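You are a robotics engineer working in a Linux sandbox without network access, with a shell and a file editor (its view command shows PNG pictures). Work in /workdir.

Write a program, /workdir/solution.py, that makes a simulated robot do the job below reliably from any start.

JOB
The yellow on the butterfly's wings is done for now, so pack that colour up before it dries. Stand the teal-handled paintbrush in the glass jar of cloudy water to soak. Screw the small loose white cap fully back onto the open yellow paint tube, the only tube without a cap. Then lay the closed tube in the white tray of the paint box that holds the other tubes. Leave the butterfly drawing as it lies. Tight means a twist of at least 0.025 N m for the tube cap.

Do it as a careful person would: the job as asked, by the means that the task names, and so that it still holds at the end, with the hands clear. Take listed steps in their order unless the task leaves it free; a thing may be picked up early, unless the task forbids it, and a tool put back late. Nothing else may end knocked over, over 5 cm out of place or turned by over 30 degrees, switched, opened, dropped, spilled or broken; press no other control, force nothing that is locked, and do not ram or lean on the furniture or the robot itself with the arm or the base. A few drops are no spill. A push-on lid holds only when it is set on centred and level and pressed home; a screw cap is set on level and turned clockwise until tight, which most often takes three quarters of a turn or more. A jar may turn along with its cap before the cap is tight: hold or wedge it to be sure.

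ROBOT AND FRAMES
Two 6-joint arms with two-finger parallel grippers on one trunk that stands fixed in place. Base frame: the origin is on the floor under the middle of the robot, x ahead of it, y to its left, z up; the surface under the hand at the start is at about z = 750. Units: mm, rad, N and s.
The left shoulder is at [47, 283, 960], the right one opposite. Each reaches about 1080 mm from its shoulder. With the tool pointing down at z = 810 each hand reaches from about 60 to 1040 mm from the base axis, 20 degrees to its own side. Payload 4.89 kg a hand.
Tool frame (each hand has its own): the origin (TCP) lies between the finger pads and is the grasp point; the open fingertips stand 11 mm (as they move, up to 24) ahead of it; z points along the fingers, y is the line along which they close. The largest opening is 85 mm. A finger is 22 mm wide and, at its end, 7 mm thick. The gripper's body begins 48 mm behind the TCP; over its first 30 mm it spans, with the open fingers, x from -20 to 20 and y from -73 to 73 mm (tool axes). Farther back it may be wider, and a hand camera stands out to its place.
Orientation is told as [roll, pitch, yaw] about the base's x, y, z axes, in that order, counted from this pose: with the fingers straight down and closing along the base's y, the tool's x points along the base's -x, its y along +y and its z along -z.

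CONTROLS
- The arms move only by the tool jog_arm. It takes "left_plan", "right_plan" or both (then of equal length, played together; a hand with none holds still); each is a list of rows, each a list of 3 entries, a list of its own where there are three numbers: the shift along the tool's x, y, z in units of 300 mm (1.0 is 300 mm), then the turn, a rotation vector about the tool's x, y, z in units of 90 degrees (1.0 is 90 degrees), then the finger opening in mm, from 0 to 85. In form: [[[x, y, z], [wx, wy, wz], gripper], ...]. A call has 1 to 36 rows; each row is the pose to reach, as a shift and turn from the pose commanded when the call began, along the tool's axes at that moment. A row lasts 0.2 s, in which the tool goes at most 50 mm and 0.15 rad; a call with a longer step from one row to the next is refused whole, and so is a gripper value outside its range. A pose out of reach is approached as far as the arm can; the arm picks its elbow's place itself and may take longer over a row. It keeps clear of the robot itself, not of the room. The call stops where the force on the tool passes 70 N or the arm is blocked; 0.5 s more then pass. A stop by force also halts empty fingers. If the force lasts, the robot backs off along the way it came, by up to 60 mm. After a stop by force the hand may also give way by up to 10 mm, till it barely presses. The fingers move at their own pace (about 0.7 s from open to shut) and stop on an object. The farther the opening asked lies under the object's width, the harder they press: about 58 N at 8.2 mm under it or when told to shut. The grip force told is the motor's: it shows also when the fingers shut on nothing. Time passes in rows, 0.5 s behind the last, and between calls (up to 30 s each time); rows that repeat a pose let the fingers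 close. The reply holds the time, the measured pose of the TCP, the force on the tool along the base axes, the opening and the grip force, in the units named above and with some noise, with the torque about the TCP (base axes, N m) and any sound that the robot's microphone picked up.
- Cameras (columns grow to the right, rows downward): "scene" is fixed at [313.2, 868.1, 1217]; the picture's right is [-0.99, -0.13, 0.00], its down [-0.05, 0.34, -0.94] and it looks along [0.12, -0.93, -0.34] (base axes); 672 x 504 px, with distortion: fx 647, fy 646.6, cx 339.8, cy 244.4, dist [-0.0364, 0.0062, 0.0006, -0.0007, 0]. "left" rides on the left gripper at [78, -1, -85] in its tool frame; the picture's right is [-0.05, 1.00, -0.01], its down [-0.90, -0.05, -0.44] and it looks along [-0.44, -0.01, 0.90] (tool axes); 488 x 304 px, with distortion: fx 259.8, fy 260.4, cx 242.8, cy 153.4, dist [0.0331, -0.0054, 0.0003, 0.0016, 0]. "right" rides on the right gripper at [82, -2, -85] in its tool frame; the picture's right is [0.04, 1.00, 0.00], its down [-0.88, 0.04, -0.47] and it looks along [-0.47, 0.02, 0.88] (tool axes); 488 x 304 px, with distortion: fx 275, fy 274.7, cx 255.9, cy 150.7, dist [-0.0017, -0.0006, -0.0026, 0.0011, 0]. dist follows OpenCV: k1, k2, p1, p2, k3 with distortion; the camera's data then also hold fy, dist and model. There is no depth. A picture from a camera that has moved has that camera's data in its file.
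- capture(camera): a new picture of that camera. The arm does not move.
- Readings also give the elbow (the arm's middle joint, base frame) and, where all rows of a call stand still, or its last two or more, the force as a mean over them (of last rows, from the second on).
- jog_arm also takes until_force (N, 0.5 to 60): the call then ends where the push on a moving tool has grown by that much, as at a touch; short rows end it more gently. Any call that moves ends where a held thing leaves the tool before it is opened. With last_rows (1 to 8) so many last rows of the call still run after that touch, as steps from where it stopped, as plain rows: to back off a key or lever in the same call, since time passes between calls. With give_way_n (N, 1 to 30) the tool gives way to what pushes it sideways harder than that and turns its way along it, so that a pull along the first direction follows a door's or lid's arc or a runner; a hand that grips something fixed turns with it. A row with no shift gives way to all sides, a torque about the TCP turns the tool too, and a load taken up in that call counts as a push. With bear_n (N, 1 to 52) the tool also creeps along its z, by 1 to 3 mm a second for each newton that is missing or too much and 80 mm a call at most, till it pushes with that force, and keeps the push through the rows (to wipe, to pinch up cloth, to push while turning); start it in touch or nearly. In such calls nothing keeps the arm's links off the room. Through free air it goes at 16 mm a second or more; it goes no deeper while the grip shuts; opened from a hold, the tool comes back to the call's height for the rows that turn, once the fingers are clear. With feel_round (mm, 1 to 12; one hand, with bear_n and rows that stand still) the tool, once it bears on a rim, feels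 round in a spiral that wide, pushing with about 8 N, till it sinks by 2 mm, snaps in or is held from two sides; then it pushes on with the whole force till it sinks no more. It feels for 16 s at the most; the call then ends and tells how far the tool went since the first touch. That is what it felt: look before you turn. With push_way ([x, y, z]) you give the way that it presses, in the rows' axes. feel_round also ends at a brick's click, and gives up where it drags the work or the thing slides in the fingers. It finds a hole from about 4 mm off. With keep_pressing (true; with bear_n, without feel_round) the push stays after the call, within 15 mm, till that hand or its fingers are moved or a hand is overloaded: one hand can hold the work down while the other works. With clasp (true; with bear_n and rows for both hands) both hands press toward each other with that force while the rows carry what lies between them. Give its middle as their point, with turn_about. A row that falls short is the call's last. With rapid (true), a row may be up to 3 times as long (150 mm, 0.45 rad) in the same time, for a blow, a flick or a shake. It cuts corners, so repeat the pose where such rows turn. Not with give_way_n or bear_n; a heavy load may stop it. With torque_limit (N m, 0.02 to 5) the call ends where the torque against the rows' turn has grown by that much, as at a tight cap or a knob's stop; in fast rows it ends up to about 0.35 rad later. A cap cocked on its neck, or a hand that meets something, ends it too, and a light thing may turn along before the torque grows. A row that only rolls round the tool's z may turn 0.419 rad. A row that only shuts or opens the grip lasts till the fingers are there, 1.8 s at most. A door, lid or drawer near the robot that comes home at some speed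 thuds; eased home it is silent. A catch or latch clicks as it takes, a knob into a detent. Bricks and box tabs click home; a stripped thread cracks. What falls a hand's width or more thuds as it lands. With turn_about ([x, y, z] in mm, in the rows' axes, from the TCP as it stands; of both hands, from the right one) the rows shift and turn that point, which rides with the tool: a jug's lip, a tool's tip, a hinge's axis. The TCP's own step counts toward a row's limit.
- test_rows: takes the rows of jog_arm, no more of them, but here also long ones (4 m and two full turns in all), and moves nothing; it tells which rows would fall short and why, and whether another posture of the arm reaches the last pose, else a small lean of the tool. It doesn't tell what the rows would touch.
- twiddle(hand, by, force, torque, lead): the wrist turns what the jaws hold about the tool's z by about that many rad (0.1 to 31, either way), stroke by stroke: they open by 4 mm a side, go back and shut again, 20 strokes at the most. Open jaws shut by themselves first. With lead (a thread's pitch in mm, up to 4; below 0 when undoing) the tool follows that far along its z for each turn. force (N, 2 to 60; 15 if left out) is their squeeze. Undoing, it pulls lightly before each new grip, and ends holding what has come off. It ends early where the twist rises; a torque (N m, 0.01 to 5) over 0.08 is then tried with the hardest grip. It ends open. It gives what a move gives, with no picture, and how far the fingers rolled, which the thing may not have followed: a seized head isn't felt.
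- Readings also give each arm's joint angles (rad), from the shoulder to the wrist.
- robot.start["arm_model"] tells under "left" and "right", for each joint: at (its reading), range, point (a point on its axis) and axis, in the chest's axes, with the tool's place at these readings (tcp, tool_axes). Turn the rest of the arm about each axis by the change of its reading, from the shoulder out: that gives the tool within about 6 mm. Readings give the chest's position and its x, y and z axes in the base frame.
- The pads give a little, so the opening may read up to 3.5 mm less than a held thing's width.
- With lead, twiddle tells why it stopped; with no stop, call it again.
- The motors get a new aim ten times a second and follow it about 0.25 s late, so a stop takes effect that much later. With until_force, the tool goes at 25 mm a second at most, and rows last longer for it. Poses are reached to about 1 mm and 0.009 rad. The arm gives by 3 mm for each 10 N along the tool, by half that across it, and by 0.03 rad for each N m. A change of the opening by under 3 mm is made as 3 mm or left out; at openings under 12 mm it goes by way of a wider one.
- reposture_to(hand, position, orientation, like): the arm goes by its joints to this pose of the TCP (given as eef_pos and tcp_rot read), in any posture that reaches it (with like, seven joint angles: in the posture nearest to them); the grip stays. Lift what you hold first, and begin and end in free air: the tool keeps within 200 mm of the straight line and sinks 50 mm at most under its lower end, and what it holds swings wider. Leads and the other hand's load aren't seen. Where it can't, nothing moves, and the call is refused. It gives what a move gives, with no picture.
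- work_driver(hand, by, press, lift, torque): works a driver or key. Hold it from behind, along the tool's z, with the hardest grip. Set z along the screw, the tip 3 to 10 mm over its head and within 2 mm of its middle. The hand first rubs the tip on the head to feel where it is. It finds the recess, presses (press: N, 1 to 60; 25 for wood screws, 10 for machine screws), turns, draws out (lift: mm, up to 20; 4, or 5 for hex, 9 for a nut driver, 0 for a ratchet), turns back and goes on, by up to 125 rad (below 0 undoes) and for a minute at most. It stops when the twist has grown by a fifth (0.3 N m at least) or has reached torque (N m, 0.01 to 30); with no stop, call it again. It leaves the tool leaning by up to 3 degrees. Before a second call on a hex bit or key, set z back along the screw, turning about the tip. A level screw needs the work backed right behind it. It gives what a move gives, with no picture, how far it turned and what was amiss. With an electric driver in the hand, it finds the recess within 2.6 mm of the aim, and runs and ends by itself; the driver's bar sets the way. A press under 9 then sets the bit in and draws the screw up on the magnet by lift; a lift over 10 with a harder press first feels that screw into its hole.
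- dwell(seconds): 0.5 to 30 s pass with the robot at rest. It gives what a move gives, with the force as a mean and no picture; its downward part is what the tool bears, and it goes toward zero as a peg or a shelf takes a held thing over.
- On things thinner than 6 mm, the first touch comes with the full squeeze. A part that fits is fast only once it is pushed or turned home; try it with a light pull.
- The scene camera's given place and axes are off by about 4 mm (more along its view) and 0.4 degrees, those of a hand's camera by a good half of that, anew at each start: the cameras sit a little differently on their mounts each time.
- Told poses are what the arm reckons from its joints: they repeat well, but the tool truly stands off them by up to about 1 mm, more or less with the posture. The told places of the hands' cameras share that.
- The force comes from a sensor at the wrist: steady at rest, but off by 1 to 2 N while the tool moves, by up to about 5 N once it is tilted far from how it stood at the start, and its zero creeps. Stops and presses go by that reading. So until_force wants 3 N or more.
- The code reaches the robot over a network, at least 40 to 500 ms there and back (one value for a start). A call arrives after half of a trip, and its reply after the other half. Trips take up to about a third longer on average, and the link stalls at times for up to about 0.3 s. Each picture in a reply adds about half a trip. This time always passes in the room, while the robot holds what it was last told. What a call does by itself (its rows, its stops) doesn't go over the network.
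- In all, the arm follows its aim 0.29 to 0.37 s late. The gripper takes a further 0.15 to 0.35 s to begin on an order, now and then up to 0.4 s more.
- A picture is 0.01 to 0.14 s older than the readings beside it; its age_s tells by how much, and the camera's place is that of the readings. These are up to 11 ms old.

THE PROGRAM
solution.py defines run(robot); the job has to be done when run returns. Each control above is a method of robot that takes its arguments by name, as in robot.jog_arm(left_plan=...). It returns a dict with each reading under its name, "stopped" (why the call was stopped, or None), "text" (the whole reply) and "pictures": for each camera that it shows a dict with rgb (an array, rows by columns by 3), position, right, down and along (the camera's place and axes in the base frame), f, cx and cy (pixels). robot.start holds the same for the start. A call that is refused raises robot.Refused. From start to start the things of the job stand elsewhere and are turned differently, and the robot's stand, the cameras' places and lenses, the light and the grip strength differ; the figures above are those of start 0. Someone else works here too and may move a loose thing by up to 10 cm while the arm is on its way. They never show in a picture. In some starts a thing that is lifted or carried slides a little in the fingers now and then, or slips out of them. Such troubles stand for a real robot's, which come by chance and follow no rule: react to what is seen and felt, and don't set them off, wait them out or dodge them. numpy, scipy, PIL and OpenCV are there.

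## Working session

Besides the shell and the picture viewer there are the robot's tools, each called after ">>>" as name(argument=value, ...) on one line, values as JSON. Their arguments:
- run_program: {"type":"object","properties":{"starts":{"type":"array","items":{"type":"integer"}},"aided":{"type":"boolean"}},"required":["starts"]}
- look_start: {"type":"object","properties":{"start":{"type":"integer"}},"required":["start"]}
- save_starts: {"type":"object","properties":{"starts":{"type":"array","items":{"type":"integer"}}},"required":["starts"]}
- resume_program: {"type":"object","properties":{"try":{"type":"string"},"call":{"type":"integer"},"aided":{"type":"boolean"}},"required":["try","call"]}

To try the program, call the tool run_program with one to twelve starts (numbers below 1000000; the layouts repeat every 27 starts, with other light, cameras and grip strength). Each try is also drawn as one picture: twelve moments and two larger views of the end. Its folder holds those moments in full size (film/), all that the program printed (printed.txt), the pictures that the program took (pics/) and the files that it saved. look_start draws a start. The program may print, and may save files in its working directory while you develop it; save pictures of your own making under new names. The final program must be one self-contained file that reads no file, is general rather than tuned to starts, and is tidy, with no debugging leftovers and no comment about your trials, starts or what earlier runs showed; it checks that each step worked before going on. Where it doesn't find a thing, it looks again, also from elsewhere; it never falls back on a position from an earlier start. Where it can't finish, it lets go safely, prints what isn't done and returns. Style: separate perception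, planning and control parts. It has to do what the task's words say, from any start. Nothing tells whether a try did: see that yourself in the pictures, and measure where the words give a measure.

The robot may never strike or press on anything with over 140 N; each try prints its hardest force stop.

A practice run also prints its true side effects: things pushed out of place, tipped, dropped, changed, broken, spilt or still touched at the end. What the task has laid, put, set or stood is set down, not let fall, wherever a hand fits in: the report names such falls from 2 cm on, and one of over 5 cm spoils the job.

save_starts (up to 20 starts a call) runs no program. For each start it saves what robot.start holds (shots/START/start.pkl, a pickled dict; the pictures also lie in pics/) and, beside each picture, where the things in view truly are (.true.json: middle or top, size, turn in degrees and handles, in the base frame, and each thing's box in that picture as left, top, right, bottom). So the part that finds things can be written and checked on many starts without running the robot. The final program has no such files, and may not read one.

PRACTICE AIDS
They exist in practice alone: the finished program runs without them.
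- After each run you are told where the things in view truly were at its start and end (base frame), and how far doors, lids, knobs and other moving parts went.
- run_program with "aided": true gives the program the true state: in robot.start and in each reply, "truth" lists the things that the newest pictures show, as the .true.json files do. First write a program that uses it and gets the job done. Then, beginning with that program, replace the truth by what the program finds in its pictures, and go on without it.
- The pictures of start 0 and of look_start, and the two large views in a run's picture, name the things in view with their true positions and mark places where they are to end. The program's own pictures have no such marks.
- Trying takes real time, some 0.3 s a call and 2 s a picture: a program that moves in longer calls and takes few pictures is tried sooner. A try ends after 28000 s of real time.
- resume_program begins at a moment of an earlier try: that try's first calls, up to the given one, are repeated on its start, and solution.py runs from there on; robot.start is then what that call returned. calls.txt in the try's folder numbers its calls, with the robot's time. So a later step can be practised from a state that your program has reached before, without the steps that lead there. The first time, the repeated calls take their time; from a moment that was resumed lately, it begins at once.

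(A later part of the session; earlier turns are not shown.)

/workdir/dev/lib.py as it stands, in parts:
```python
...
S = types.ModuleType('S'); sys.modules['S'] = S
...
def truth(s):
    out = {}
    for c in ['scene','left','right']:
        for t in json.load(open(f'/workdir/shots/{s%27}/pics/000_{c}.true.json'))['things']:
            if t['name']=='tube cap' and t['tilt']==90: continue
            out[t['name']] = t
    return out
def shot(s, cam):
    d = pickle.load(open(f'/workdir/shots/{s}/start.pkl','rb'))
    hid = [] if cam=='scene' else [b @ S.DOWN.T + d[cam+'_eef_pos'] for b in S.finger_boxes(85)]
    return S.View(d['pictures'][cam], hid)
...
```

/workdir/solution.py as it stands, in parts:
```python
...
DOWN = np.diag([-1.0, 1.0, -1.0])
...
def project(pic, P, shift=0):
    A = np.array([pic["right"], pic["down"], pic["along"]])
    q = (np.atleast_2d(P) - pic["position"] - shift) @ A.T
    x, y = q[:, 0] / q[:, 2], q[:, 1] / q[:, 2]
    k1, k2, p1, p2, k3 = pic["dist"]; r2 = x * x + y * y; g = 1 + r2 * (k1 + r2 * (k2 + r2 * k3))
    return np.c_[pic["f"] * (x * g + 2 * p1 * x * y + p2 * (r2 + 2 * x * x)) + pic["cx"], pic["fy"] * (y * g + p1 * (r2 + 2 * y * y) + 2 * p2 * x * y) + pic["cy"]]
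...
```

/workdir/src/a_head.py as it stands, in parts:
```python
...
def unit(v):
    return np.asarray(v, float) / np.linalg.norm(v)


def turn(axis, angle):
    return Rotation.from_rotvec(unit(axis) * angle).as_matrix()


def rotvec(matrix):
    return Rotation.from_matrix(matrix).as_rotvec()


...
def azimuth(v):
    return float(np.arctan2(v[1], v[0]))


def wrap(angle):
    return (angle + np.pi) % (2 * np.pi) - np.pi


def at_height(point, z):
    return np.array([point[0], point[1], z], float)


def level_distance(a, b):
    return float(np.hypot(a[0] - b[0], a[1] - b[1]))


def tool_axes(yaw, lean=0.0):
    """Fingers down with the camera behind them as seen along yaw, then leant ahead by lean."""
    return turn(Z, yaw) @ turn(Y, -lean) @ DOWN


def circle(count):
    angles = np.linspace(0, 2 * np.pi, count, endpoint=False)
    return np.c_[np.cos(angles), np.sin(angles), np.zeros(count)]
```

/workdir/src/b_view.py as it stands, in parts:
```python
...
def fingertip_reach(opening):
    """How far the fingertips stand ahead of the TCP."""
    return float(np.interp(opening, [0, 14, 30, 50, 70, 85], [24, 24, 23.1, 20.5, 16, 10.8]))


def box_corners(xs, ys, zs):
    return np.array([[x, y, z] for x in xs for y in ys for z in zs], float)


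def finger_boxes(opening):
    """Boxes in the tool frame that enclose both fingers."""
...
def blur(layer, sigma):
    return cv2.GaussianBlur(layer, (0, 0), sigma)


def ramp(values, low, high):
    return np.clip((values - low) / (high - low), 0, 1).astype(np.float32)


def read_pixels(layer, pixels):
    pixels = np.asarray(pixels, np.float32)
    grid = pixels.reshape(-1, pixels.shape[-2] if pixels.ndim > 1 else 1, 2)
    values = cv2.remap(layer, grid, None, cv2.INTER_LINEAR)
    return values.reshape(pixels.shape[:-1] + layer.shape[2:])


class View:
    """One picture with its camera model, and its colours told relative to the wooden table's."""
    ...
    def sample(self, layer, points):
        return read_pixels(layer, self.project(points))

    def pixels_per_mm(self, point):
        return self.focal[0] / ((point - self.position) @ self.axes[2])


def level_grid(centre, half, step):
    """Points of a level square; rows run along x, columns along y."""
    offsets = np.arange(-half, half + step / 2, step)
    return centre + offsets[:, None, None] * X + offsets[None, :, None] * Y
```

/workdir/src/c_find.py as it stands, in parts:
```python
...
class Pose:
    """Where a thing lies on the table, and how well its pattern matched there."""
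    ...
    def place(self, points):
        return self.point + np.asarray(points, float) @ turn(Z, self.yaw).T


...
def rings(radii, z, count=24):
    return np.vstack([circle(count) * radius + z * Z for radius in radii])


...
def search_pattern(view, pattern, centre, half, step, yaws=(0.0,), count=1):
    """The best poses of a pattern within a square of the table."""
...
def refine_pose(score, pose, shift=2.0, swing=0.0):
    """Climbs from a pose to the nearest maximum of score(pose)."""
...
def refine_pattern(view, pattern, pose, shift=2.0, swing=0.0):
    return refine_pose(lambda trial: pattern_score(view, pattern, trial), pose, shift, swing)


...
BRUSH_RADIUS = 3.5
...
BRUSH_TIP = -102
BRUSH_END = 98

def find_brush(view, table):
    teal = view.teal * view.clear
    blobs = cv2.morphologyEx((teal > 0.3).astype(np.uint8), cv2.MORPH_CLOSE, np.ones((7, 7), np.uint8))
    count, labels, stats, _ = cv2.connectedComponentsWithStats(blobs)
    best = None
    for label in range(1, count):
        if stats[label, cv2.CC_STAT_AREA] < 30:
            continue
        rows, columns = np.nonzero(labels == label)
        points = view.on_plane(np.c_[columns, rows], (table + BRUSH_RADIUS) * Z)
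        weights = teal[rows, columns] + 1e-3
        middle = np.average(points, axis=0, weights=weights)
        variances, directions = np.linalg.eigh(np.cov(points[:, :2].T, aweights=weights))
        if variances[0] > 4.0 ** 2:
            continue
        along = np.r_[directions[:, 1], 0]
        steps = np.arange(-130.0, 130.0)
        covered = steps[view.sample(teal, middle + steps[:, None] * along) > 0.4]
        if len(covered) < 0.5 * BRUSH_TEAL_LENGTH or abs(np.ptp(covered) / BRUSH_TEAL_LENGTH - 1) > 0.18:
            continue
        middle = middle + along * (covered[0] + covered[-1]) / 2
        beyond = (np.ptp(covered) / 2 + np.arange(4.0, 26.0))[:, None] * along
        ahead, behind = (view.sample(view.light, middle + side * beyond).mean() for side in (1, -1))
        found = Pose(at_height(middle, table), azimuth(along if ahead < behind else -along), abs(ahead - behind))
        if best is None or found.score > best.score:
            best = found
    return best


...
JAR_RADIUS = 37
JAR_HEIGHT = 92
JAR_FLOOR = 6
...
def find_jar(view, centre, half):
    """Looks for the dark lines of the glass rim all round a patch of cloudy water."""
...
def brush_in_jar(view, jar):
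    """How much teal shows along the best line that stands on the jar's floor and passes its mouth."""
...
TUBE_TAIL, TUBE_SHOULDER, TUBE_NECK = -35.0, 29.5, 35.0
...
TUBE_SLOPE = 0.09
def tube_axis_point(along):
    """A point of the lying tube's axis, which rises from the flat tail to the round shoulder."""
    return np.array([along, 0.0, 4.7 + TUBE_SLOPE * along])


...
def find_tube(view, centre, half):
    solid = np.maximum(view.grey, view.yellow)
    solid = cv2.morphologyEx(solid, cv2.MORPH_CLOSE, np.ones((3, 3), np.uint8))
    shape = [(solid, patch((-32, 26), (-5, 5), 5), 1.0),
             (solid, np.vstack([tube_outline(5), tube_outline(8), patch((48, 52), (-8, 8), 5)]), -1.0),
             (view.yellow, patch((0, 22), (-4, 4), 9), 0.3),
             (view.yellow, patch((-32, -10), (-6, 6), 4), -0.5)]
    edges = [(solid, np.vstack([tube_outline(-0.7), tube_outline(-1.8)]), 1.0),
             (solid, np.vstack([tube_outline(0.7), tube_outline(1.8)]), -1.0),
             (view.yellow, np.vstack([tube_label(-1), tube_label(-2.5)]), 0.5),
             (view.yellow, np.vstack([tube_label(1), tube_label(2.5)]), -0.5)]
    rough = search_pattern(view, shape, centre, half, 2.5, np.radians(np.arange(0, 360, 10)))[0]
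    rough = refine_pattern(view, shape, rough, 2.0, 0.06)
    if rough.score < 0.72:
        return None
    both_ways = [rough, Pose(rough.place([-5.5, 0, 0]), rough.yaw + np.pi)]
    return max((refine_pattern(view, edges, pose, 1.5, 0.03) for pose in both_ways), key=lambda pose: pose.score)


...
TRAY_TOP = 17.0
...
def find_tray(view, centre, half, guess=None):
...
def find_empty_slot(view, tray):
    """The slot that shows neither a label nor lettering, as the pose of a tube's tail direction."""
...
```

```bash
cd /workdir && cat > src/d_cap.py <<'E'
# ---- Cap ----

CAP_LENGTH = 12.0
CAP_MOUTH_RADIUS, CAP_TOP_RADIUS = 5.5, 4.6


def cap_candidates(view, centre, half):
    """Small grey spots with bare table round them, the likeliest first."""
    solid = np.maximum.reduce([view.grey, view.yellow, ramp(-view.light, 0.9, 1.3)])
    spot = [(view.grey * (1 - view.teal), rings((1, 2.5, 4), 9), 1.0), (solid, rings((13, 16, 19), 6), -2.0)]
    return [pose for pose in search_pattern(view, spot, centre, half, 1.5, count=4) if pose.score > 0.3]


def cap_rims(margin):
    return np.vstack([rings([CAP_MOUTH_RADIUS + margin], -margin / 2),
                      rings([CAP_TOP_RADIUS + margin], CAP_LENGTH + margin / 2)])


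def silhouette(view, points):
    """Evenly spaced pixels round the outline of a convex body."""
    hull = cv2.convexHull(view.project(points).astype(np.float32))[:, 0]
    hull = np.vstack([hull, hull[:1]])
    way = np.r_[0, np.cumsum(np.linalg.norm(np.diff(hull, axis=0), axis=1))]
    stations = np.linspace(0, way[-1], 48, endpoint=False)
    return np.c_[np.interp(stations, way, hull[:, 0]), np.interp(stations, way, hull[:, 1])]


def cap_score(view, pose):
    return sum(weight * read_pixels(view.grey, silhouette(view, pose.place(cap_rims(margin)))).mean()
               for margin, weight in ((-1.6, 0.5), (-0.6, 0.5), (0.6, -0.5), (1.6, -0.5)))


def find_cap(view, centre, half):
    fits = [refine_pose(lambda pose: cap_score(view, pose), rough, 1.5) for rough in cap_candidates(view, centre, half)]
    best = max(fits, key=lambda pose: pose.score, default=None)
    return best if best is not None and best.score > 0.4 else None


def find_dot(view, layer, point, radius, leeway):
    """The pixel near a point where a layer stands out most above a ring round it, and by how much."""
    scale = view.pixels_per_mm(point)
    offsets = np.arange(-(leeway + radius) * scale, (leeway + radius) * scale, 0.5)
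    pixels = view.project(point) + np.stack(np.meshgrid(offsets, offsets), -1)
    layer = blur(layer, 1.0)
    values = read_pixels(layer, pixels)
    ring = np.max([read_pixels(layer, pixels + way[:2] * radius * scale) for way in circle(16)], axis=0)
    cell = np.unravel_index((values - ring).argmax(), values.shape)
    middle, contrast = pixels[cell], float(values[cell] - ring[cell])
    for _ in range(3 if contrast > 0 else 0):
        weights = np.clip(values - ring[cell], 0, None) * (np.linalg.norm(pixels - middle, axis=2) < radius * scale)
        middle = np.tensordot(weights, pixels, 2) / weights.sum()
    return middle, contrast


def locate_neck(sightings, guess):
    """The dot of paint in the tube's neck, from (view, tool axes) of a hand that rolls round it."""
    dots = []
    for view, axes in sightings:
        pixel, contrast = find_dot(view, view.rgb[..., :2].mean(axis=2) - view.rgb[..., 2], guess, 3.2, 7)
        log("neck dot", pixel, contrast)  # DEV
        if contrast > 12:
            dots.append((view, axes, pixel))
    if len(dots) < 3:
        return None

    def errors(unknowns):
        point, camera_shift = unknowns[:3], unknowns[3:]
        misses = [view.project(point, axes @ camera_shift) - pixel for view, axes, pixel in dots]
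        return np.r_[np.ravel(misses), 0.15 * camera_shift]

    fit = least_squares(errors, np.r_[guess, 0, 0, 0], loss="soft_l1")
    log("neck", fit.x[:3] - guess, fit.x[3:], fit.fun[:-3])  # DEV
    return fit.x[:3] if np.median(np.abs(fit.fun[:-3])) < 1.0 else None


def locate_mouth(sightings, reach):
    """The held cap's dark mouth in the tool frame, from (other hand's view, TCP, tool axes)."""
    dots = []
    for view, position, axes in sightings:
        pixel, contrast = find_dot(view, -view.rgb.mean(axis=2), position + reach * axes[:, 2], 4.2, 6)
        log("mouth dot", pixel, contrast)  # DEV
        if contrast > 20:
            dots.append((view, position, axes, pixel))
    if len(dots) < 3:
        return None

    def errors(unknowns):
        mouth, camera_shift = np.r_[unknowns[:2], reach], unknowns[2:]
        misses = [view.project(position + axes @ mouth, camera_shift) - pixel for view, position, axes, pixel in dots]
        return np.r_[np.ravel(misses), 0.15 * camera_shift]

    fit = least_squares(errors, np.zeros(5), loss="soft_l1")
    log("mouth", fit.x[:2], fit.x[2:], fit.fun[:-3])  # DEV
    return np.r_[fit.x[:2], reach] if np.median(np.abs(fit.fun[:-3])) < 1.0 else None


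# ---- Table ----

def table_height(first, second, centre):
    """The height near that of centre at which two views of a level plane agree best."""
    textures = [blur(view.light, 1.0) - blur(view.light, 5.0) for view in (first, second)]
    grid = level_grid(centre, 300, 3.0)

    def agreement(rise):
        points = grid + rise * Z
        shared = first.sample(first.clear, points) * second.sample(second.clear, points)
        a, b = (view.sample(texture, points) * shared for view, texture in zip((first, second), textures))
        return (a * b).sum() / np.sqrt((a * a).sum() * (b * b).sum() + 1e-6)

    rough = max(np.arange(-60.0, 61.0, 4.0), key=agreement)
    return centre[2] + max(rough + np.arange(-3.0, 3.1), key=agreement)


E
cat > src/e_plan.py <<'E'
# ======================================================================================
# Planning
# ======================================================================================

ROW_SHIFT, ROW_TURN = 42.0, 0.14


class Kinematics:
    """One arm's chain of joints, to tell beforehand which tool paths it can follow."""

    def __init__(self, model, chest_position, chest_axes):
        chest = np.array(chest_axes, float)
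        self.rest = np.array(model["at"])
        self.limits = np.array(model["range"])
        self.points = np.array(model["point"]) @ chest + chest_position
        self.hinges = np.array(model["axis"]) @ chest
        self.tcp = np.array(model["tcp"]) @ chest + chest_position
        self.tool = Rotation.from_matrix((np.array(model["tool_axes"]) @ chest).T).as_matrix()
        self.moving = self.limits[:, 1] > self.limits[:, 0]

    def forward(self, joints):
        rotation, offset, hinges, points = np.eye(3), np.zeros(3), [], []
        turns = Rotation.from_rotvec(self.hinges * (joints - self.rest)[:, None]).as_matrix()
        for point, hinge, step in zip(self.points, self.hinges, turns):
            hinges.append(rotation @ hinge)
            points.append(rotation @ point + offset)
            rotation = rotation @ step
            offset = points[-1] - rotation @ point
        position = rotation @ self.tcp + offset
        jacobian = np.c_[np.cross(hinges, position - np.array(points)) / 300, hinges].T
        return position, rotation @ self.tool, jacobian

    def solve(self, position, axes, joints):
        for _ in range(12):
            reached, reached_axes, jacobian = self.forward(joints)
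            error = np.r_[(position - reached) / 300, rotvec(axes @ reached_axes.T)]
            if np.linalg.norm(error) < 1e-3:
                return joints
            joints = joints + np.linalg.solve(jacobian.T @ jacobian + 1e-3 * np.eye(len(joints)), jacobian.T @ error)
        return None

    def is_easy(self, joints):
        """Within the joints' ranges, with neither elbow nor wrist stretched out."""
        room = np.minimum(joints - self.limits[:, 0], self.limits[:, 1] - joints)[self.moving].min()
        return room > 0.05 and joints[3] > 0.3 and np.sin(joints[5]) > 0.3

    def follow(self, poses, joints):
        """The joint angles at the end of a path, or None if the arm cannot follow it."""
        for position, axes in poses:
            joints = self.solve(position, axes, joints)
            if joints is None or not self.is_easy(joints):
                return None
        return joints


def glide(start, end, shift=ROW_SHIFT, long_way=False):
    """Poses along a straight line, one a row; the tool rolls the short or the long way round."""
    (position, axes), (goal, goal_axes) = start, end
    cross = np.cross(axes[:, 2], goal_axes[:, 2])
    sine = np.linalg.norm(cross)
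    swing = cross * np.arctan2(sine, axes[:, 2] @ goal_axes[:, 2]) / max(sine, 1e-9)
    roll = azimuth((Rotation.from_rotvec(swing).as_matrix() @ axes).T @ goal_axes[:, 0])
    if long_way:
        roll -= np.copysign(2 * np.pi, roll)
    rows = int(max(np.linalg.norm(goal - position) / shift, np.linalg.norm(np.r_[swing, roll]) / ROW_TURN)) + 1
    return [(position + (goal - position) * part,
             Rotation.from_rotvec(swing * part).as_matrix() @ axes @ turn(Z, roll * part))
            for part in np.arange(1, rows + 1) / rows]


def balls_along(start, end, radius):
    """A rod as rows of (x, y, z, radius)."""
    count = int(np.linalg.norm(np.subtract(end, start)) / max(radius, 15)) + 2
    return np.c_[np.linspace(start, end, count), np.full(count, radius)]


HAND_BALLS = np.array([[0, 0, 0, 28], [0, 25, -40, 28], [0, -25, -40, 28], [0, 28, -75, 36], [0, -28, -75, 36],
                       [0, 0, -120, 45], [0, 0, -170, 45], [0, 0, -240, 65], [50, 0, -115, 25], [85, 0, -92, 30]], float)


def placed(balls, position, axes):
    return np.c_[balls[:, :3] @ axes.T + position, balls[:, 3]]


def clearance(balls, obstacles):
    gaps = np.linalg.norm(balls[:, None, :3] - obstacles[None, :, :3], axis=2) - balls[:, 3:] - obstacles[:, 3]
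    return float(gaps.min())


def plan_route(kinematics, joints, start, end, body, obstacles, cruise):
    """The lowest path up, across and down that the arm can follow clear of the obstacles."""
    needed = min(5.0, clearance(placed(body, *start), obstacles) - 1)
    for height in cruise + np.array([0, 60, 120, 180, 260]):
        raised = [(at_height(position, max(position[2], height)), axes) for position, axes in (start, end)]
        for long_way in (False, True):
            route = glide(start, raised[0]) + glide(*raised, long_way=long_way) + glide(raised[1], end)
            clear = all(clearance(placed(body, *pose), obstacles) > needed for pose in route)
            if clear and kinematics.follow(route, joints) is not None:
                return route
    return None


E
cat > src/f_control.py <<'E'
# ======================================================================================
# Control
# ======================================================================================

MAX_ROWS = 36


class Setback(Exception):
    """A step did not work out; it may be tried again."""


class Link:
    """The robot and its latest readings."""

    def __init__(self, robot):
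        self.robot, self.readings = robot, robot.start

    def call(self, control, **arguments):
        try:
            self.readings = getattr(self.robot, control)(**arguments)
        except self.robot.Refused as refusal:
            raise Setback(f"the robot refused a move ({refusal})") from refusal
        trace(self, control, arguments)  # DEV
        return self.readings["stopped"]


class Arm:
    """One arm. Its aim is the pose last commanded, from which the rows of a call count."""

    def __init__(self, link, side):
        self.link, self.side = link, side
        start = link.readings
        self.kinematics = Kinematics(start["arm_model"][side], start["chest position"], start["chest axes"])
        self.aim = self.pose
        self.opening = min(self.width, 85.0)
        self.camera_shift = np.zeros(3)

    def reading(self, name):
        return np.array(self.link.readings[f"{self.side}_{name}"], float)

    @property
    def pose(self):
        return self.reading("eef_pos"), Rotation.from_euler("xyz", self.reading("tcp_rot")).as_matrix() @ DOWN

    @property
    def width(self):
        return float(self.reading("gripper_width"))

    @property
    def squeeze(self):
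        return float(self.reading("grasp_force"))

    @property
    def joints(self):
        return self.reading("joint angles")

    @property
    def holding(self):
        return self.width > 2.5 and self.squeeze > 1.5

    def look(self):
        position, axes = self.pose
        picture = self.link.robot.capture(camera=self.side)["pictures"][self.side]
        fingers = [corners @ axes.T + position for corners in finger_boxes(self.width)]
        keep(self, picture, fingers, axes @ self.camera_shift)  # DEV
        return View(picture, fingers, axes @ self.camera_shift)

    def play(self, poses, **options):
        """Runs through the poses, one a row. Returns why the robot stopped early, or None."""
        for first in range(0, len(poses), MAX_ROWS):
            part = poses[first:first + MAX_ROWS]
            origin, frame = self.aim
            rows = [[(frame.T @ (position - origin) / 300).tolist(),
                     (rotvec(frame.T @ axes) / (np.pi / 2)).tolist(), float(self.opening)] for position, axes in part]
            stopped = self.link.call("jog_arm", **{f"{self.side}_plan": rows}, **options)
            self.aim = part[-1]
            if not stopped and np.linalg.norm(self.pose[0] - self.aim[0]) > 8:
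                stopped = "it fell short"
            if stopped:
                self.aim = self.pose
                return stopped
        return None

    def follow(self, poses):
        stopped = self.play(poses)
        if stopped:
            raise Setback(f"the {self.side} arm stopped on its way: {stopped}")

    def move(self, position, axes=None, shift=ROW_SHIFT):
        goal = (position, self.aim[1] if axes is None else axes)
        self.follow(glide(self.aim, goal, shift) + [goal])

    def move_by(self, change, shift=ROW_SHIFT):
        self.move(self.aim[0] + change, shift=shift)

    def trim(self, position, axes, tolerance=0.4):
        """Corrects the aim until the measured pose is the one wanted."""
        for _ in range(3):
            reached, reached_axes = self.pose
            if np.linalg.norm(position - reached) < tolerance:
                break
            self.move(self.aim[0] + position - reached, axes @ reached_axes.T @ self.aim[1])
        self.aim = position, axes

    def feel(self, change, force=4.0, shift=2.0):
        """Moves slowly until something is touched; tells whether it was."""
        position, axes = self.aim
        return bool(self.play(glide(self.aim, (position + change, axes), shift), until_force=force))

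    def rest(self, rows=3):
        self.play([self.aim] * rows)

    def set_fingers(self, opening):
        self.opening = float(np.clip(opening, 0, 85))
        self.rest(1)

    def squeeze_up_to(self, force, narrowest):
        """Closes a little at a time. The fingers take no step under 3 mm, so each goes by way of a wider one."""
        while self.squeeze < force and self.opening > narrowest:
            wanted = self.opening - 0.4
            self.set_fingers(wanted + 3.5)
            self.set_fingers(wanted)
            log("  squeeze", wanted, self.width, self.squeeze)  # DEV


E
cat > src/g_job.py <<'E'
# ======================================================================================
# The job
# ======================================================================================

NOMINAL_TABLE = 750.0
SURVEY_HEIGHT, CLOSE_HEIGHT, CRUISE_HEIGHT = 310.0, 65.0, 65.0
LEFT_SPOTS = [(360, 270), (600, 300), (360, 480), (380, 40), (620, 60), (600, 520)]
MIDDLE_SPOTS = [(420, -60), (330, -220), (600, -100), (350, 100), (600, 120), (560, -330)]
RIGHT_SPOTS = [(790, -320), (720, -500), (740, -100), (520, -350)]
BRUSH_GRIP = 30.0
BRUSH_LEAN = np.radians(26)
TUBE_GRIP = 16.0
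TUBE_TILT = np.radians(58)
THREAD_PITCH = 1.1


class Job:
    def __init__(self, robot):
        link = Link(robot)
        self.left, self.right = Arm(link, "left"), Arm(link, "right")
        self.table, self.table_felt = NOMINAL_TABLE, False
        self.jar = None
        self.standing = []
        self.neck = None

    # ---- Getting about ----

    def spot(self, x, y, height=0.0):
        return np.array([x, y, self.table + height], float)

    def route(self, arm, pose, load=None, cruise=CRUISE_HEIGHT):
        other = self.right if arm is self.left else self.left
        obstacles = np.vstack([placed(HAND_BALLS, *other.pose)] + self.standing)
        body = HAND_BALLS if load is None else np.vstack([HAND_BALLS, load])
        return plan_route(arm.kinematics, arm.joints, arm.aim, pose, body, obstacles, self.table + cruise)

    def travel(self, arm, poses, load=None, cruise=CRUISE_HEIGHT):
        """Goes to the first of the poses to which there is a clear way."""
        for pose in poses:
            route = self.route(arm, pose, load, cruise)
            if route:
                arm.follow(route + [pose])
                return
        raise Setback(f"the {self.side} hand has no clear way")

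    def look_down(self, arm, point, height, yaw=0.0):
        yaws = yaw + np.radians([0, 30, -30, 60, -60, 100, -100])
        self.travel(arm, [(at_height(point, self.table + height), tool_axes(each)) for each in yaws])
        return arm.look()

    def search(self, arm, name, find, spots):
        for x, y in spots:
            found = find(self.look_down(arm, (x, y), SURVEY_HEIGHT), self.spot(x + 60, y), 260)
            log("search", name, found)  # DEV
            if found:
                return found
        raise Setback(f"the {name} is nowhere to be seen")

    def home_in(self, arm, name, find, pose, hover):
        """Looks from the poses hover(pose) until the thing is seen where it was expected."""
        for _ in range(4):
            self.travel(arm, hover(pose))
            seen = find(arm.look(), at_height(pose.point, self.table), 130)
            log("home", name, seen)  # DEV
            if seen is None:
                break
            if level_distance(seen.point, pose.point) < 10 and abs(wrap(seen.yaw - pose.yaw)) < 0.2:
                return seen
            pose = seen
        raise Setback(f"the {name} is no longer where it was seen")

    def calibrate(self, arm, find, pose):
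        """Corrects the camera's place on the hand until a thing shows at one place from two sides."""
        sightings = []
        for yaw in (pose.yaw + np.pi * (0.75 if arm is self.right else -0.75), pose.yaw):
            seen = find(self.look_down(arm, pose.point, CLOSE_HEIGHT, yaw), at_height(pose.point, self.table), 130)
            log("calibrate", seen)  # DEV
            if seen is None or level_distance(seen.point, pose.point) > 20:
                raise Setback("a thing is no longer where it was seen")
            sightings.append((seen.point[:2], arm.pose[1][:2, :2]))
        (first, first_axes), (second, second_axes) = sightings
        arm.camera_shift[:2] += np.linalg.solve(first_axes - second_axes, second - first)
        log("camera shift", arm.camera_shift)  # DEV

    def straddle(self, arm, point, axes, opening, width, gap):
        """Lowers the open fingers to the table round a point; closed to width, they will stand gap above it."""
        reach = fingertip_reach(opening)
        arm.opening = opening
        above = at_height(point, self.table + reach + 17)
        arm.move(above, axes)
        arm.trim(above, axes, 0.7)
        touched = arm.feel(-(21 if self.table_felt else 35) * Z)
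        level = arm.pose[0][2] - reach
        log("touch", touched, level, self.table)  # DEV
        if not touched or abs(level - self.table) > (2.5 if self.table_felt else 15):
            raise Setback("the fingers did not come down on the table")
        self.table, self.table_felt = level, True
        grip = at_height(point, level + fingertip_reach(width) + gap)
        arm.move(grip, axes)
        arm.trim(grip, axes)

    def set_aside(self, arm):
        side = 1 if arm is self.left else -1
        self.travel(arm, [(self.spot(480, side * 300, SURVEY_HEIGHT), tool_axes(0))])

    def measure_table(self):
        self.set_aside(self.right)
        self.travel(self.left, [(self.spot(480, 60, SURVEY_HEIGHT), tool_axes(0))])
        self.table = table_height(self.left.look(), self.right.look(), self.spot(680, -120))
        log("table", self.table)  # DEV

    # ---- Brush ----

    def note_jar(self, jar):
        self.jar = at_height(jar.point, self.table)
        self.standing = [np.c_[self.jar + rings([JAR_RADIUS - 14], height, 8), np.full(8, 17.0)]
                         for height in (20, 50, JAR_HEIGHT - 12)]

    def soak_brush(self):
        arm = self.left
        self.note_jar(self.search(arm, "jar", find_jar, LEFT_SPOTS))
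        brush = self.search(arm, "brush", find_brush, LEFT_SPOTS)
        arm.opening = 50
        brush = self.home_in(arm, "brush", find_brush, brush,
                             lambda pose: [(pose.place([0, 0, 115]), tool_axes(pose.yaw))])
        self.straddle(arm, brush.place(BRUSH_GRIP * X), tool_axes(brush.yaw), 30, 7, 0.8)
        arm.set_fingers(0)
        log("brush grip", arm.width, arm.squeeze)  # DEV
        if not arm.holding:
            raise Setback("the fingers missed the brush")
        tip = np.array([BRUSH_GRIP - BRUSH_TIP, 0, arm.pose[0][2] - self.table - BRUSH_RADIUS])
        load = balls_along(tip, tip - (BRUSH_END - BRUSH_TIP) * X, 5)

        away = azimuth(self.jar - self.spot(520, -100))
        yaws = away + np.radians([0, -20, 20, -40, 40, -60, 60, -80, -100])
        for _ in range(3):
            self.travel(arm, [(self.jar + 200 * Z, tool_axes(yaw)) for yaw in yaws], load)
            jar = find_jar(arm.look(), self.jar, 150)
            log("jar", jar)  # DEV
            if jar is None:
                raise Setback("the jar is no longer where it was seen")
            moved = level_distance(jar.point, self.jar)
            self.note_jar(jar)
            if moved < 25:
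                break
        entries = [tool_axes(yaw, np.pi / 2 - BRUSH_LEAN) for yaw in yaws]
        self.travel(arm, [(self.jar + (JAR_HEIGHT + 15) * Z - axes @ tip, axes) for axes in entries], load)
        arm.look()  # DEV
        axes = arm.aim[1]
        foot = self.jar - 22 * unit(at_height(axes[:, 2], 0)) + (JAR_FLOOR + 2) * Z
        touched = arm.feel(foot - axes @ tip - arm.aim[0], shift=5)
        log("inserted", touched, arm.pose[0] + arm.pose[1] @ tip - self.jar, arm.width, arm.squeeze)  # DEV
        arm.look()  # DEV
        arm.set_fingers(14)
        arm.set_fingers(40)
        arm.look()  # DEV
        arm.move_by(-60 * axes[:, 2], 20)
        score = brush_in_jar(self.look_down(arm, self.jar, 280), self.jar)
        log("brush in jar", score)  # DEV
        self.standing.append(np.c_[self.jar + rings([50], 160, 8), np.full(8, 40.0)])

    # ---- Tube and cap ----

    def pick_tube(self):
        arm = self.right
        self.set_aside(self.left)
        tube = self.search(arm, "tube", find_tube, MIDDLE_SPOTS)
        self.calibrate(arm, find_tube, tube)
        tube = self.home_in(arm, "tube", find_tube, tube,
                            lambda pose: [(pose.place([0, 0, CLOSE_HEIGHT]), tool_axes(pose.yaw))])
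        self.straddle(arm, tube.place(TUBE_GRIP * X), tool_axes(tube.yaw), 32, 15, 1.2)
        arm.set_fingers(20.5)
        arm.set_fingers(17)
        arm.squeeze_up_to(5.5, 11)
        if not arm.holding:
            raise Setback("the fingers missed the tube")
        position, axes = arm.pose
        tube.point[2] = self.table
        self.neck = axes.T @ (tube.place(tube_axis_point(TUBE_NECK)) - position) * [1, 0, 1]
        log("neck in hand", self.neck)  # DEV
        arm.look()  # DEV
        arm.move_by(20 * Z, 10)
        return tube

    def pick_cap(self, cap):
        arm = self.left
        cap.yaw = -np.pi / 4

        def find(view, centre, half):
            seen = find_cap(view, centre, half)
            return seen and Pose(seen.point, cap.yaw, seen.score)

        arm.opening = 60
        self.calibrate(arm, find, cap)
        cap = self.home_in(arm, "cap", find, cap, lambda pose: [(pose.place([0, 0, CLOSE_HEIGHT]), tool_axes(pose.yaw))])
        self.straddle(arm, cap.point, tool_axes(cap.yaw), 26, 10, 3.0)
        arm.set_fingers(14)
        arm.set_fingers(6)
        log("cap grip", arm.width, arm.squeeze)  # DEV
        if not arm.holding:
            raise Setback("the fingers missed the cap")
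        return arm.pose[0][2] - self.table

    def close_tube(self):
        left, right = self.left, self.right
        self.set_aside(left)
        cap = self.search(right, "cap", find_cap, MIDDLE_SPOTS)
        self.pick_tube()
        holding_axes = turn(X, TUBE_TILT) @ tool_axes(np.pi / 2)
        self.travel(right, [(self.spot(470, cap.point[1] - 190, 75), tool_axes(np.pi / 2))])
        reach = self.pick_cap(cap)

        meeting = self.spot(470, -150, 80)
        out = holding_axes @ [-np.cos(TUBE_SLOPE), 0, -np.sin(TUBE_SLOPE)]
        facing = turn(X, TUBE_TILT + TUBE_SLOPE - np.pi / 2) @ DOWN
        neck = meeting + holding_axes @ self.neck
        self.travel(left, [(neck + 100 * out, facing)])
        self.travel(right, [(meeting, holding_axes)])
        neck = right.pose[0] + right.pose[1] @ self.neck
        wrist = left.joints[-1]
        first, last = wrist - 2.95, wrist + 2.95
        log("roll range", first, last)  # DEV

        necks, mouths, roll = [], [], 0.0
        left.move(neck + 46 * out)
        for goal, distance in ((1.6, 46), (0, 62), (0, 46), (-1.5, 46), (first, 46)):
            left.move(neck + distance * out, facing @ turn(Z, goal))
            necks.append((left.look(), left.pose[1]))
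            mouths.append((right.look(), *left.pose))
        neck, mouth = locate_neck(necks, neck), locate_mouth(mouths, reach)
        if neck is None or mouth is None:
            raise Setback("the neck or the cap's mouth does not show")
        self.neck = right.pose[1].T @ (neck - right.pose[0])

        def pose_at(roll, depth):
            axes = facing @ turn(Z, roll)
            return neck - depth * out - axes @ mouth, axes

        def state(tag):  # DEV
            log(tag, facing.T @ (left.pose[0] + left.pose[1] @ mouth - neck), "RF", facing.T @ (right.reading("force") - unloaded), "LF", facing.T @ left.reading("force"), "T", left.reading("wrist_torque") @ out * 1000, right.width, right.squeeze, left.width, left.squeeze)  # DEV

        def push():
            left.rest()
            return float((unloaded - right.reading("force")) @ out)

        roll, depth = first, -3.0
        left.move(*pose_at(roll, depth), shift=8)
        left.trim(*pose_at(roll, depth), 0.3)
        left.rest(5)
        unloaded = right.reading("force")
        while push() < 1.5:
            state("down")  # DEV
            depth += 0.7
            if depth > 8:
                raise Setback("the cap did not meet the neck")
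            left.move(*pose_at(roll, depth))
        state("touch")  # DEV
        right.look()  # DEV
        for goal in np.linspace(first, last, 9)[1:]:
            deeper = depth + THREAD_PITCH * (goal - roll) / (2 * np.pi) + np.clip(0.2 * (2.0 - push()), -0.4, 0.4)
            left.follow([pose_at(*step) for step in np.linspace((roll, depth), (goal, deeper), 7)[1:]])
            roll, depth = goal, deeper
            state("turn")  # DEV
        for back in (0.8, 1.4, 2.0, 2.6):
            left.move(*pose_at(roll, depth - back))
            pull = -push()
            state("pull")  # DEV
            if pull > 1.5:
                break
        else:
            raise Setback("the thread did not catch")
        depth -= 0.5
        left.move(*pose_at(roll, depth))
        right.look()  # DEV
        right.set_fingers(right.opening - 3.0)
        state("firm")  # DEV

        def twist():
            readings = []
            for _ in range(3):
                left.rest()
                readings.append(left.reading("wrist_torque") @ out)
            return float(np.mean(readings))

        tight = False
        for _ in range(3):
            left.set_fingers(20)
            left.follow([pose_at(step, depth) for step in np.linspace(roll, first, 45)])
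            roll = first
            left.trim(*pose_at(roll, depth))
            slack = twist()
            left.set_fingers(6)
            state("regrip")  # DEV
            while roll < last - 0.1 and not tight:
                rolls = np.arange(roll + 0.1, last, 0.1)
                stopped = left.play([pose_at(step, depth + THREAD_PITCH * (step - roll) / (2 * np.pi)) for step in rolls],
                                    torque_limit=0.07)
                reached = wrist - left.joints[-1] if stopped else rolls[-1]
                depth += THREAD_PITCH * (reached - roll) / (2 * np.pi)
                roll = reached
                felt = twist() - slack
                state(f"twist {felt:.3f} {roll - first:.2f}")  # DEV
                tight = felt > 0.06
            if tight:
                break
        right.look()  # DEV
        left.set_fingers(22)
        left.move_by(60 * out, 15)
        right.look()  # DEV
        left.look()  # DEV
        if not tight:
            raise Setback("the cap did not come tight")

    def stow_tube(self):
        arm = self.right
        self.set_aside(self.left)
        self.travel(arm, [(self.spot(470, -150, 75), tool_axes(0))])
        tray = self.search(arm, "tray", find_tray, RIGHT_SPOTS)
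        view = self.look_down(arm, tray.place([50, 0, 0]), 190, tray.yaw)
        tray = find_tray(view, tray.point, 130, tray.yaw)
        slot = tray and find_empty_slot(view, tray)
        log("tray", tray, slot)  # DEV
        if not slot:
            raise Setback("the tray shows no empty slot")
        middle = self.neck + TUBE_NECK * np.array([np.cos(TUBE_SLOPE), 0, np.sin(TUBE_SLOPE)])
        middle[1] = 0
        poses = []
        for lean in np.radians([5, 8, 11, 14]):
            axes = tool_axes(slot.yaw + np.pi, -lean)
            poses.append((at_height(slot.point - axes @ middle, self.table + 75), axes))
        self.travel(arm, poses)
        arm.look()  # DEV
        position, axes = arm.aim
        arm.trim(position, axes)
        lowest = (box_corners((-11, 11), (0,), (fingertip_reach(arm.width),)) @ axes.T)[:, 2].min()
        touched = arm.feel((self.table + TRAY_TOP + 0.5 - lowest - position[2]) * Z, shift=3)
        log("lowered", touched, arm.pose[0] - position, arm.width, arm.squeeze)  # DEV
        arm.look()  # DEV
        arm.set_fingers(arm.width + 5)
        arm.move_by(50 * Z, 15)
        arm.set_fingers(60)
        arm.look()  # DEV
        self.set_aside(arm)


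def run(robot):
    job = Job(robot)
    try:
        job.measure_table()
        job.soak_brush()
        job.close_tube()
        job.stow_tube()
    except Setback as setback:
        print("Not done:", setback)
    finish()  # DEV
E
cat > dev/devhooks.py <<'E'


import pickle, time
_LOG, _KEPT = [], []
def _fmt(a):
    if isinstance(a, Pose): return f"<{np.round(a.point, 1).tolist()} {np.degrees(a.yaw):.1f}d s={a.score:.2f} {getattr(a, 'stance', '')}>"
    if isinstance(a, np.ndarray): return str(np.round(a.astype(float), 2).tolist())
    if isinstance(a, (float, np.floating)): return f"{a:.2f}"
    return str(a)
def log(*a):
    _LOG.append(" ".join(_fmt(x) for x in a))
    with open("log.txt", "a") as f: f.write(_LOG[-1] + "\n")
_N = [0]
def trace(link, control, arguments):
    _N[0] += 1
    r = link.readings
    extra = [l[:160] for l in r["text"].split("\n") if l and not l.startswith(("left_", "right_", "chest", "clock", "left joints", "right joints"))]
    if extra: log(f"   [{_N[0]} t={r['clock']}]", *extra, "| w", r["left_gripper_width"], r["right_gripper_width"], "f", r["left_grasp_force"], r["right_grasp_force"])
    with open("trace.txt", "a") as f:
        f.write(f"{_N[0]} t={r['clock']} {list(arguments)} " + " ".join(f"{s[0].upper()} {r[s+'_eef_pos']} F{r[s+'_force']} w{r[s+'_gripper_width']} g{r[s+'_grasp_force']}" for s in ("left", "right")) + "\n")
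def keep(arm, picture, fingers, shift):
    _N[0] += 1
    log(f"   [{_N[0]} picture {arm.side}]")
    with open(f"view_{_N[0]:03d}.pkl", "wb") as f:
        pickle.dump(dict(picture=picture, fingers=fingers, shift=shift, pose=arm.pose, side=arm.side, readings={k: v for k, v in arm.link.readings.items() if k not in ("pictures", "text")}), f)
def finish(): pass
E
cat > dev/build.sh <<'E'
#!/bin/bash
# build.sh [final] : concatenates src into solution.py (dev build keeps "# DEV" lines and the hooks)
cd /workdir
if [ "$1" = final ]; then cat src/*.py | grep -v '# DEV$' > solution.py
else cat src/*.py dev/devhooks.py $1 > solution.py; fi
python3 -c "import ast;ast.parse(open('/workdir/solution.py').read())" && wc -l solution.py
E
chmod +x dev/build.sh
python3 - <<'E'
import re
p='/workdir/src/c_find.py'; s=open(p).read()
s=s.replace("def find_brush(view, table):\n","def find_brush(view, centre, half):\n    table = centre[2]\n")
s=s.replace("        if variances[0] > 4.0 ** 2:","        if variances[0] > 4.0 ** 2 or np.abs(middle - centre).max() > half:")
s=s.replace("""    return max((refine_pattern(view, edges, pose, 1.5, 0.03) for pose in both_ways), key=lambda pose: pose.score)
""","""    best = max((refine_pattern(view, edges, pose, 1.5, 0.03) for pose in both_ways), key=lambda pose: pose.score)
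    return best if best.score > 0.66 else None
""")
open(p,'w').write(s)
p='/workdir/dev/lib.py'; s=open(p).read()
s+='''
S.log = lambda *a: None
def kept(run, n):
    d = pickle.load(open(glob.glob(f'/workdir/runs/{run}*/**/view_{n:03d}.pkl', recursive=True)[0],'rb'))
    v = S.View(d['picture'], d['fingers'], d['shift']); v.d = d; return v
'''
open(p,'w').write(s)
E
dev/build.sh; python3 - <<'E'
import sys,time; sys.path.insert(0,'/workdir/dev')
from lib import *
for s in range(6):
    d=pickle.load(open(f'/workdir/shots/{s}/start.pkl','rb')); t=time.time()
    print(s, S.table_height(shot(s,'left'),shot(s,'right'),np.array([750,0,750.])), truth(s)['water jar']['foot_top_z'][0], time.time()-t)
k=S.Kinematics(d['arm_model']['left'],d['chest position'],d['chest axes']); j=np.array(d['left_joint angles'])
print(k.forward(j)[:2], d['left_eef_pos'])
t=time.time(); r=S.glide((np.array(d['left_eef_pos']),S.DOWN),(np.array([400,300,900.]),S.tool_axes(2,1.1))); print(len(r),k.follow(r,j),time.time()-t)
print(k.follow([(np.array(d['left_eef_pos']),S.DOWN@S.turn(S.Z,0.1))],j)-j)
E
```

```text
1148 solution.py
0 760.0 750.0 0.27359914779663086
1 756.0 742.0 0.2597081661224365
2 754.0 751.0 0.2606215476989746
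3 757.0 755.0 0.24500513076782227
4 753.0 752.0 0.2503635883331299
5 757.0 750.0 0.25005030632019043
(array([ 551.21,  249.43, 1064.34]), array([[-1.,  0.,  0.],
       [ 0.,  1.,  0.],
       [-0.,  0., -1.]])) [550.9, 249.3, 1064.0]
17 [0.38 0.4  0.   1.9  1.34 2.23 2.73] 0.006656646728515625
[ 0.   0.   0.   0.  -0.  -0.  -0.1]
```

```bash
cd /workdir && python3 - <<'E'
import sys,time; sys.path.insert(0,'/workdir/dev')
from lib import *
from S import *
def th(first, second, centre, clip, half):
    textures = [np.clip(blur(view.light, 1.0) - blur(view.light, 4.0), -clip, clip) for view in (first, second)]
    grid = level_grid(centre, half, 3.0)
    def agreement(rise):
        points = grid + rise * Z
        shared = first.sample(first.clear, points) * second.sample(second.clear, points)
        a, b = (view.sample(texture, points) * shared for view, texture in zip((first, second), textures))
        return (a * b).sum() / np.sqrt((a * a).sum() * (b * b).sum() + 1e-6)
    rough = max(np.arange(-60.0, 61.0, 4.0), key=agreement)
    return centre[2] + max(rough + np.arange(-3.0, 3.1), key=agreement)
V=[(shot(s,'left'),shot(s,'right'),truth(s)['water jar']['foot_top_z'][0]) for s in range(17)]
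for clip,cx,half in ((1,750,300),(0.02,750,300),(1,600,180),(0.03,600,180)):
    print(clip,cx,[int(th(a,b,np.array([cx,0,750.]),clip,half)-z) for a,b,z in V])
E
```

```text
1 750 [11, 16, 3, 2, 1, 7, 1, 0, 6, 14, -1, 2, 4, 1, 5, -4, 3]
0.02 750 [11, 9, 4, 2, 1, 7, 2, 0, 3, 1, 0, 3, 4, 0, 6, -2, 3]
1 600 [11, 10, 4, 2, 1, 7, 1, 0, 4, -1, 0, 4, 4, 1, 5, -2, 3]
0.03 600 [11, 9, 5, 2, 0, 7, 2, 0, 3, -1, 0, 4, 4, 1, 6, -2, 3]
```

```bash
cd /workdir && python3 - <<'E'
p='/workdir/src/d_cap.py'; s=open(p).read()
s=s[:s.index("# ---- Table ----")]
open(p,'w').write(s)
p='/workdir/src/g_job.py'; s=open(p).read()
a=s.index("    def measure_table"); b=s.index("    # ---- Brush ----")
s=s[:a]+s[b:]
s=s.replace("        job.measure_table()\n","")
open(p,'w').write(s)
E
dev/build.sh
```

```text
1124 solution.py
```

>>> run_program(starts=[1])

```text
start 1: the program ran to its end; ended at 204 s after 139 calls; force stops 0; side effects: tube lemon yellow is still touched; tube lemon yellow/cap is still touched; picture: runs/012_start1/film.png
truly, at the start (base frame, mm): teal paintbrush middle [487.0, 275.0, 745.0], turned 6.0 degrees; water jar middle [378.0, 449.0, 788.0], turned 40.0 degrees; lemon yellow paint tube middle [464.0, 20.0, 746.0], turned -86.0 degrees; moulded tube tray middle [896.0, -243.0, 749.0], turned -85.0 degrees; butterfly drawing middle [798.0, -20.0, 742.0], its own corners [[641.0, 73.0, 743.0], [658.0, -136.0, 743.0], [954.0, -112.0, 743.0], [937.0, 97.0, 743.0]], 100% lying open; tube cap middle [492.0, -73.0, 748.0], turned -48.0 degrees; eraser middle [656.0, 251.0, 747.0], turned -71.0 degrees; colour test sheet middle [648.0, 368.0, 742.0], its own corners [[531.0, 420.0, 743.0], [560.0, 275.0, 743.0], [766.0, 316.0, 743.0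], [737.0, 461.0, 743.0]], 100% lying open; paint-stained palette middle [706.0, -268.0, 750.0], turned -119.0 degrees
truly, at the end (base frame, mm): teal paintbrush middle [374.0, 472.0, 830.0], turned 27.0 degrees; water jar middle [378.0, 449.0, 788.0], turned 40.0 degrees; lemon yellow paint tube middle [471.0, -140.0, 796.0], turned 10.0 degrees; moulded tube tray middle [896.0, -243.0, 749.0], turned -85.0 degrees; butterfly drawing middle [798.0, -20.0, 742.0], its own corners [[641.0, 73.0, 743.0], [658.0, -136.0, 743.0], [954.0, -112.0, 743.0], [937.0, 97.0, 743.0]], 100% lying open; tube cap middle [472.0, -121.0, 835.0], turned 157.0 degrees; paint-stained palette middle [706.0, -268.0, 750.0], turned -119.0 degrees; crimson lake paint tube middle [851.0, -175.0, 751.0], turned 95.0 degrees; mixing dish middle [713.0, -439.0, 752.0], turned -36.0 degrees; scarlet lake paint tube middle [851.0, -192.0, 751.0], turned 95.0 degrees; burnt sienna paint tube middle [853.0, -209.0, 751.0], turned 95.0 degrees; sketching pencil middle [699.0, 182.0, 745.0], turned -90.0 degrees; orange paint tube middle [856.0, -243.0, 751.0], turned 95.0 degrees; vermilion paint tube middle [855.0, -226.0, 751.0], turned 95.0 degrees; burnt umber paint tube middle [858.0, -260.0, 751.0], turned 95.0 degrees; mauve paint tube middle [859.0, -277.0, 751.0], turned 95.0 degrees
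Not done: the thread did not catch
```

```bash
cd /workdir && ls runs/012_start1 | head -20; cat $(find runs/012_start1 -name log.txt) | cut -c1-230
```

```text
calls.txt
film
film.png
log.txt
pics
printed.txt
solution.py
trace.txt
view_002.pkl
view_004.pkl
view_006.pkl
view_012.pkl
view_014.pkl
view_016.pkl
view_019.pkl
view_022.pkl
view_025.pkl
view_028.pkl
view_030.pkl
view_032.pkl
   [2 picture left]
search jar <[376.0, 440.0, 750.0] 0.0d s=0.32 >
   [4 picture left]
search brush <[480.2, 274.4, 750.0] 96.6d s=0.63 >
   [6 picture left]
home brush <[488.7, 276.0, 750.0] 96.4d s=0.94 >
   [8 t=13.8] stopped in row 15 (left hand): the force on the tool changed by as much as was asked; the commanded pose now lies on the row's line, as far along as the tool go | w 30.40 85.20 f 0.10 0.00
touch True 741.90 750.00
brush grip 6.40 92.00
   [12 picture left]
jar <[382.0, 446.0, 750.0] 0.0d s=0.46 >
   [14 picture left]
inserted False [5.06, -20.65, 7.91] 6.40 91.90
   [16 picture left]
   [19 picture left]
   [22 picture left]
brush in jar 1.00
   [25 picture right]
search cap <[491.8, -73.2, 741.9] 0.0d s=0.53 >
   [28 picture right]
search tube <[460.9, 20.2, 741.9] 4.0d s=0.90 >
   [30 picture right]
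calibrate <[462.8, 18.6, 741.9] 5.2d s=0.89 >
   [32 picture right]
calibrate <[463.1, 20.5, 741.9] 2.6d s=1.01 >
camera shift [-0.12, -1.01, 0.0]
   [34 picture right]
home tube <[463.3, 19.5, 741.9] 2.7d s=1.02 >
   [36 t=61.9] stopped in row 11 (right hand): the force on the tool changed by as much as was asked; the commanded pose now lies on the row's line, as far along as the tool g | w 40.00 32.40 f 0.00 0.10
touch True 742.06 741.90
  squeeze 16.60 16.40 1.40
  squeeze 16.20 16.40 1.40
  squeeze 15.80 16.40 3.90
  squeeze 15.40 16.40 2.40
   [51 t=83.3] stopped in row 1 (right hand): the held thing left the tool; the commanded pose is now the measured one | w 40.00 16.00 f 0.00 5.50
  squeeze 15.00 16.00 5.50
neck in hand [-19.58, -0.0, 17.91]
   [52 picture right]
   [56 picture left]
calibrate <[492.2, -70.9, 742.1] -45.0d s=0.95 >
   [58 picture left]
calibrate <[489.3, -74.1, 742.1] -45.0d s=0.77 >
camera shift [-0.84, 2.21, 0.0]
   [60 picture left]
home cap <[491.3, -73.2, 742.1] -45.0d s=0.77 >
   [63 t=106.7] stopped in row 11 (left hand): the force on the tool changed by as much as was asked; the commanded pose now lies on the row's line, as far along as the tool go | w 26.00 16.00 f 0.00 4.50
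touch True 741.47 742.06
cap grip 10.40 58.00
roll range -2.38 3.52
   [74 picture left]
   [75 picture right]
   [77 picture left]
   [78 picture right]
   [80 picture left]
   [81 picture right]
   [83 picture left]
   [84 picture right]
   [86 picture left]
   [87 picture right]
neck dot [267.21, 204.43] 58.26
neck dot [269.23, 190.48] 88.31
neck dot [268.95, 205.24] 86.07
neck dot [267.63, 205.42] 58.27
neck dot [266.42, 205.96] 55.64
neck [0.14, 2.24, 2.1] [-1.78, -0.01, 0.11] [-0.09, -0.28, 0.06, 0.26, -0.26, -0.01, 0.09, 0.24, 0.2, -0.17]
mouth dot [258.4, 270.19] 96.86
mouth dot [259.7, 291.86] 100.45
mouth dot [258.03, 270.07] 87.04
mouth dot [258.58, 269.17] 94.17
mouth dot [259.4, 269.39] 82.18
mouth [-0.73, 0.06] [0.15, 2.73, -1.39] [0.34, 0.18, 0.16, -0.37, -0.25, -0.08, -0.05, -0.03, -0.17, 0.25]
down [-0.21, -0.25, -2.84] RF [0.0, -0.18, 0.31] LF [0.0, -0.8, 1.08] T 40.31 16.00 4.60 10.40 58.40
down [-0.21, -0.2, -2.75] RF [-0.3, -0.22, 0.22] LF [0.2, -0.71, 1.26] T 44.61 16.00 5.40 10.40 57.50
down [-0.31, 0.25, -2.31] RF [-0.2, 0.13, -0.18] LF [0.1, -0.66, 1.34] T 35.69 16.00 4.90 10.40 58.40
down [-0.41, -0.28, -0.92] RF [0.0, -0.18, -0.13] LF [-0.2, -0.84, 1.21] T 35.80 16.00 4.50 10.40 58.40
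down [-0.41, -0.28, -0.92] RF [-0.2, -0.18, 0.09] LF [-0.1, -0.66, 1.34] T 26.77 16.00 5.30 10.40 57.80
down [-0.31, 0.44, -0.16] RF [0.0, -0.13, -0.04] LF [-0.6, -0.71, 1.26] T 36.02 16.00 4.60 10.40 57.60
down [-0.61, -0.14, 1.36] RF [-0.2, -0.09, 0.05] LF [-0.6, -1.11, 1.12] T 45.05 16.00 5.00 10.40 58.00
down [-0.61, -0.14, 1.36] RF [0.0, 0.09, 0.18] LF [-0.6, -0.93, 1.26] T 58.48 16.00 5.10 10.40 58.00
down [0.59, 0.04, 2.17] RF [-0.1, -0.13, 0.18] LF [-0.5, -0.53, 0.94] T 45.05 16.00 5.30 10.40 58.10
down [0.29, -0.85, 2.62] RF [0.2, -0.18, -0.13] LF [0.2, -0.84, 1.21] T 44.50 16.00 4.80 10.40 58.10
down [0.59, -0.22, 3.2] RF [-0.1, -0.31, 1.16] LF [-0.3, -0.54, -0.4] T 67.19 16.00 4.80 10.40 57.90
touch [0.19, 0.01, 3.87] RF [-0.4, -0.47, 3.49] LF [0.2, 0.03, -2.15] T 71.49 16.00 4.90 10.40 57.30
   [115 picture right]
turn [0.03, -0.63, 3.69] RF [-0.4, 0.19, 1.92] LF [0.3, -0.8, 0.18] T 44.72 16.00 5.00 10.40 58.10
turn [0.32, 0.11, 3.73] RF [0.3, -0.26, 1.92] LF [0.1, -0.49, -0.09] T 35.80 16.00 5.50 10.40 57.10
turn [-0.55, -0.92, 3.78] RF [-0.9, -0.88, 2.02] LF [0.0, -0.0, -0.67] T 31.93 16.00 5.50 10.40 58.20
turn [0.31, -0.5, 4.17] RF [-0.4, 0.06, 2.55] LF [-0.5, -0.41, -0.58] T 58.59 16.00 5.50 10.40 58.60
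turn [0.45, -0.02, 4.35] RF [-0.4, -0.12, 2.42] LF [0.0, -0.58, -0.27] T 49.45 16.00 5.30 10.40 58.00
turn [0.3, -0.45, 4.53] RF [-0.3, -0.44, 2.46] LF [-0.3, -0.58, -0.71] T 13.76 16.00 5.10 10.40 57.30
turn [0.46, -0.17, 4.26] RF [-0.5, -0.49, 1.03] LF [0.2, -0.85, 0.54] T 44.72 15.60 4.60 10.40 57.80
turn [0.44, -0.07, 4.58] RF [-1.0, 0.15, 2.28] LF [0.4, -1.12, -0.67] T 31.72 16.00 5.00 10.40 58.00
pull [0.52, 0.05, 4.31] RF [-0.1, -0.17, 1.21] LF [-0.3, -0.4, 0.76] T 22.90 15.60 5.20 10.40 57.60
pull [-0.4, -0.28, 3.46] RF [-0.2, -0.76, 0.05] LF [-0.5, -0.53, 2.06] T 31.61 15.60 5.20 10.40 57.50
pull [-0.5, -0.28, 3.46] RF [0.1, -0.05, -0.09] LF [-0.3, -0.88, 2.02] T 22.47 15.60 4.80 10.40 57.80
pull [-0.3, -0.06, 1.9] RF [0.3, -0.09, -0.18] LF [-0.7, -0.39, 1.88] T 22.69 15.60 4.90 10.40 58.00
```

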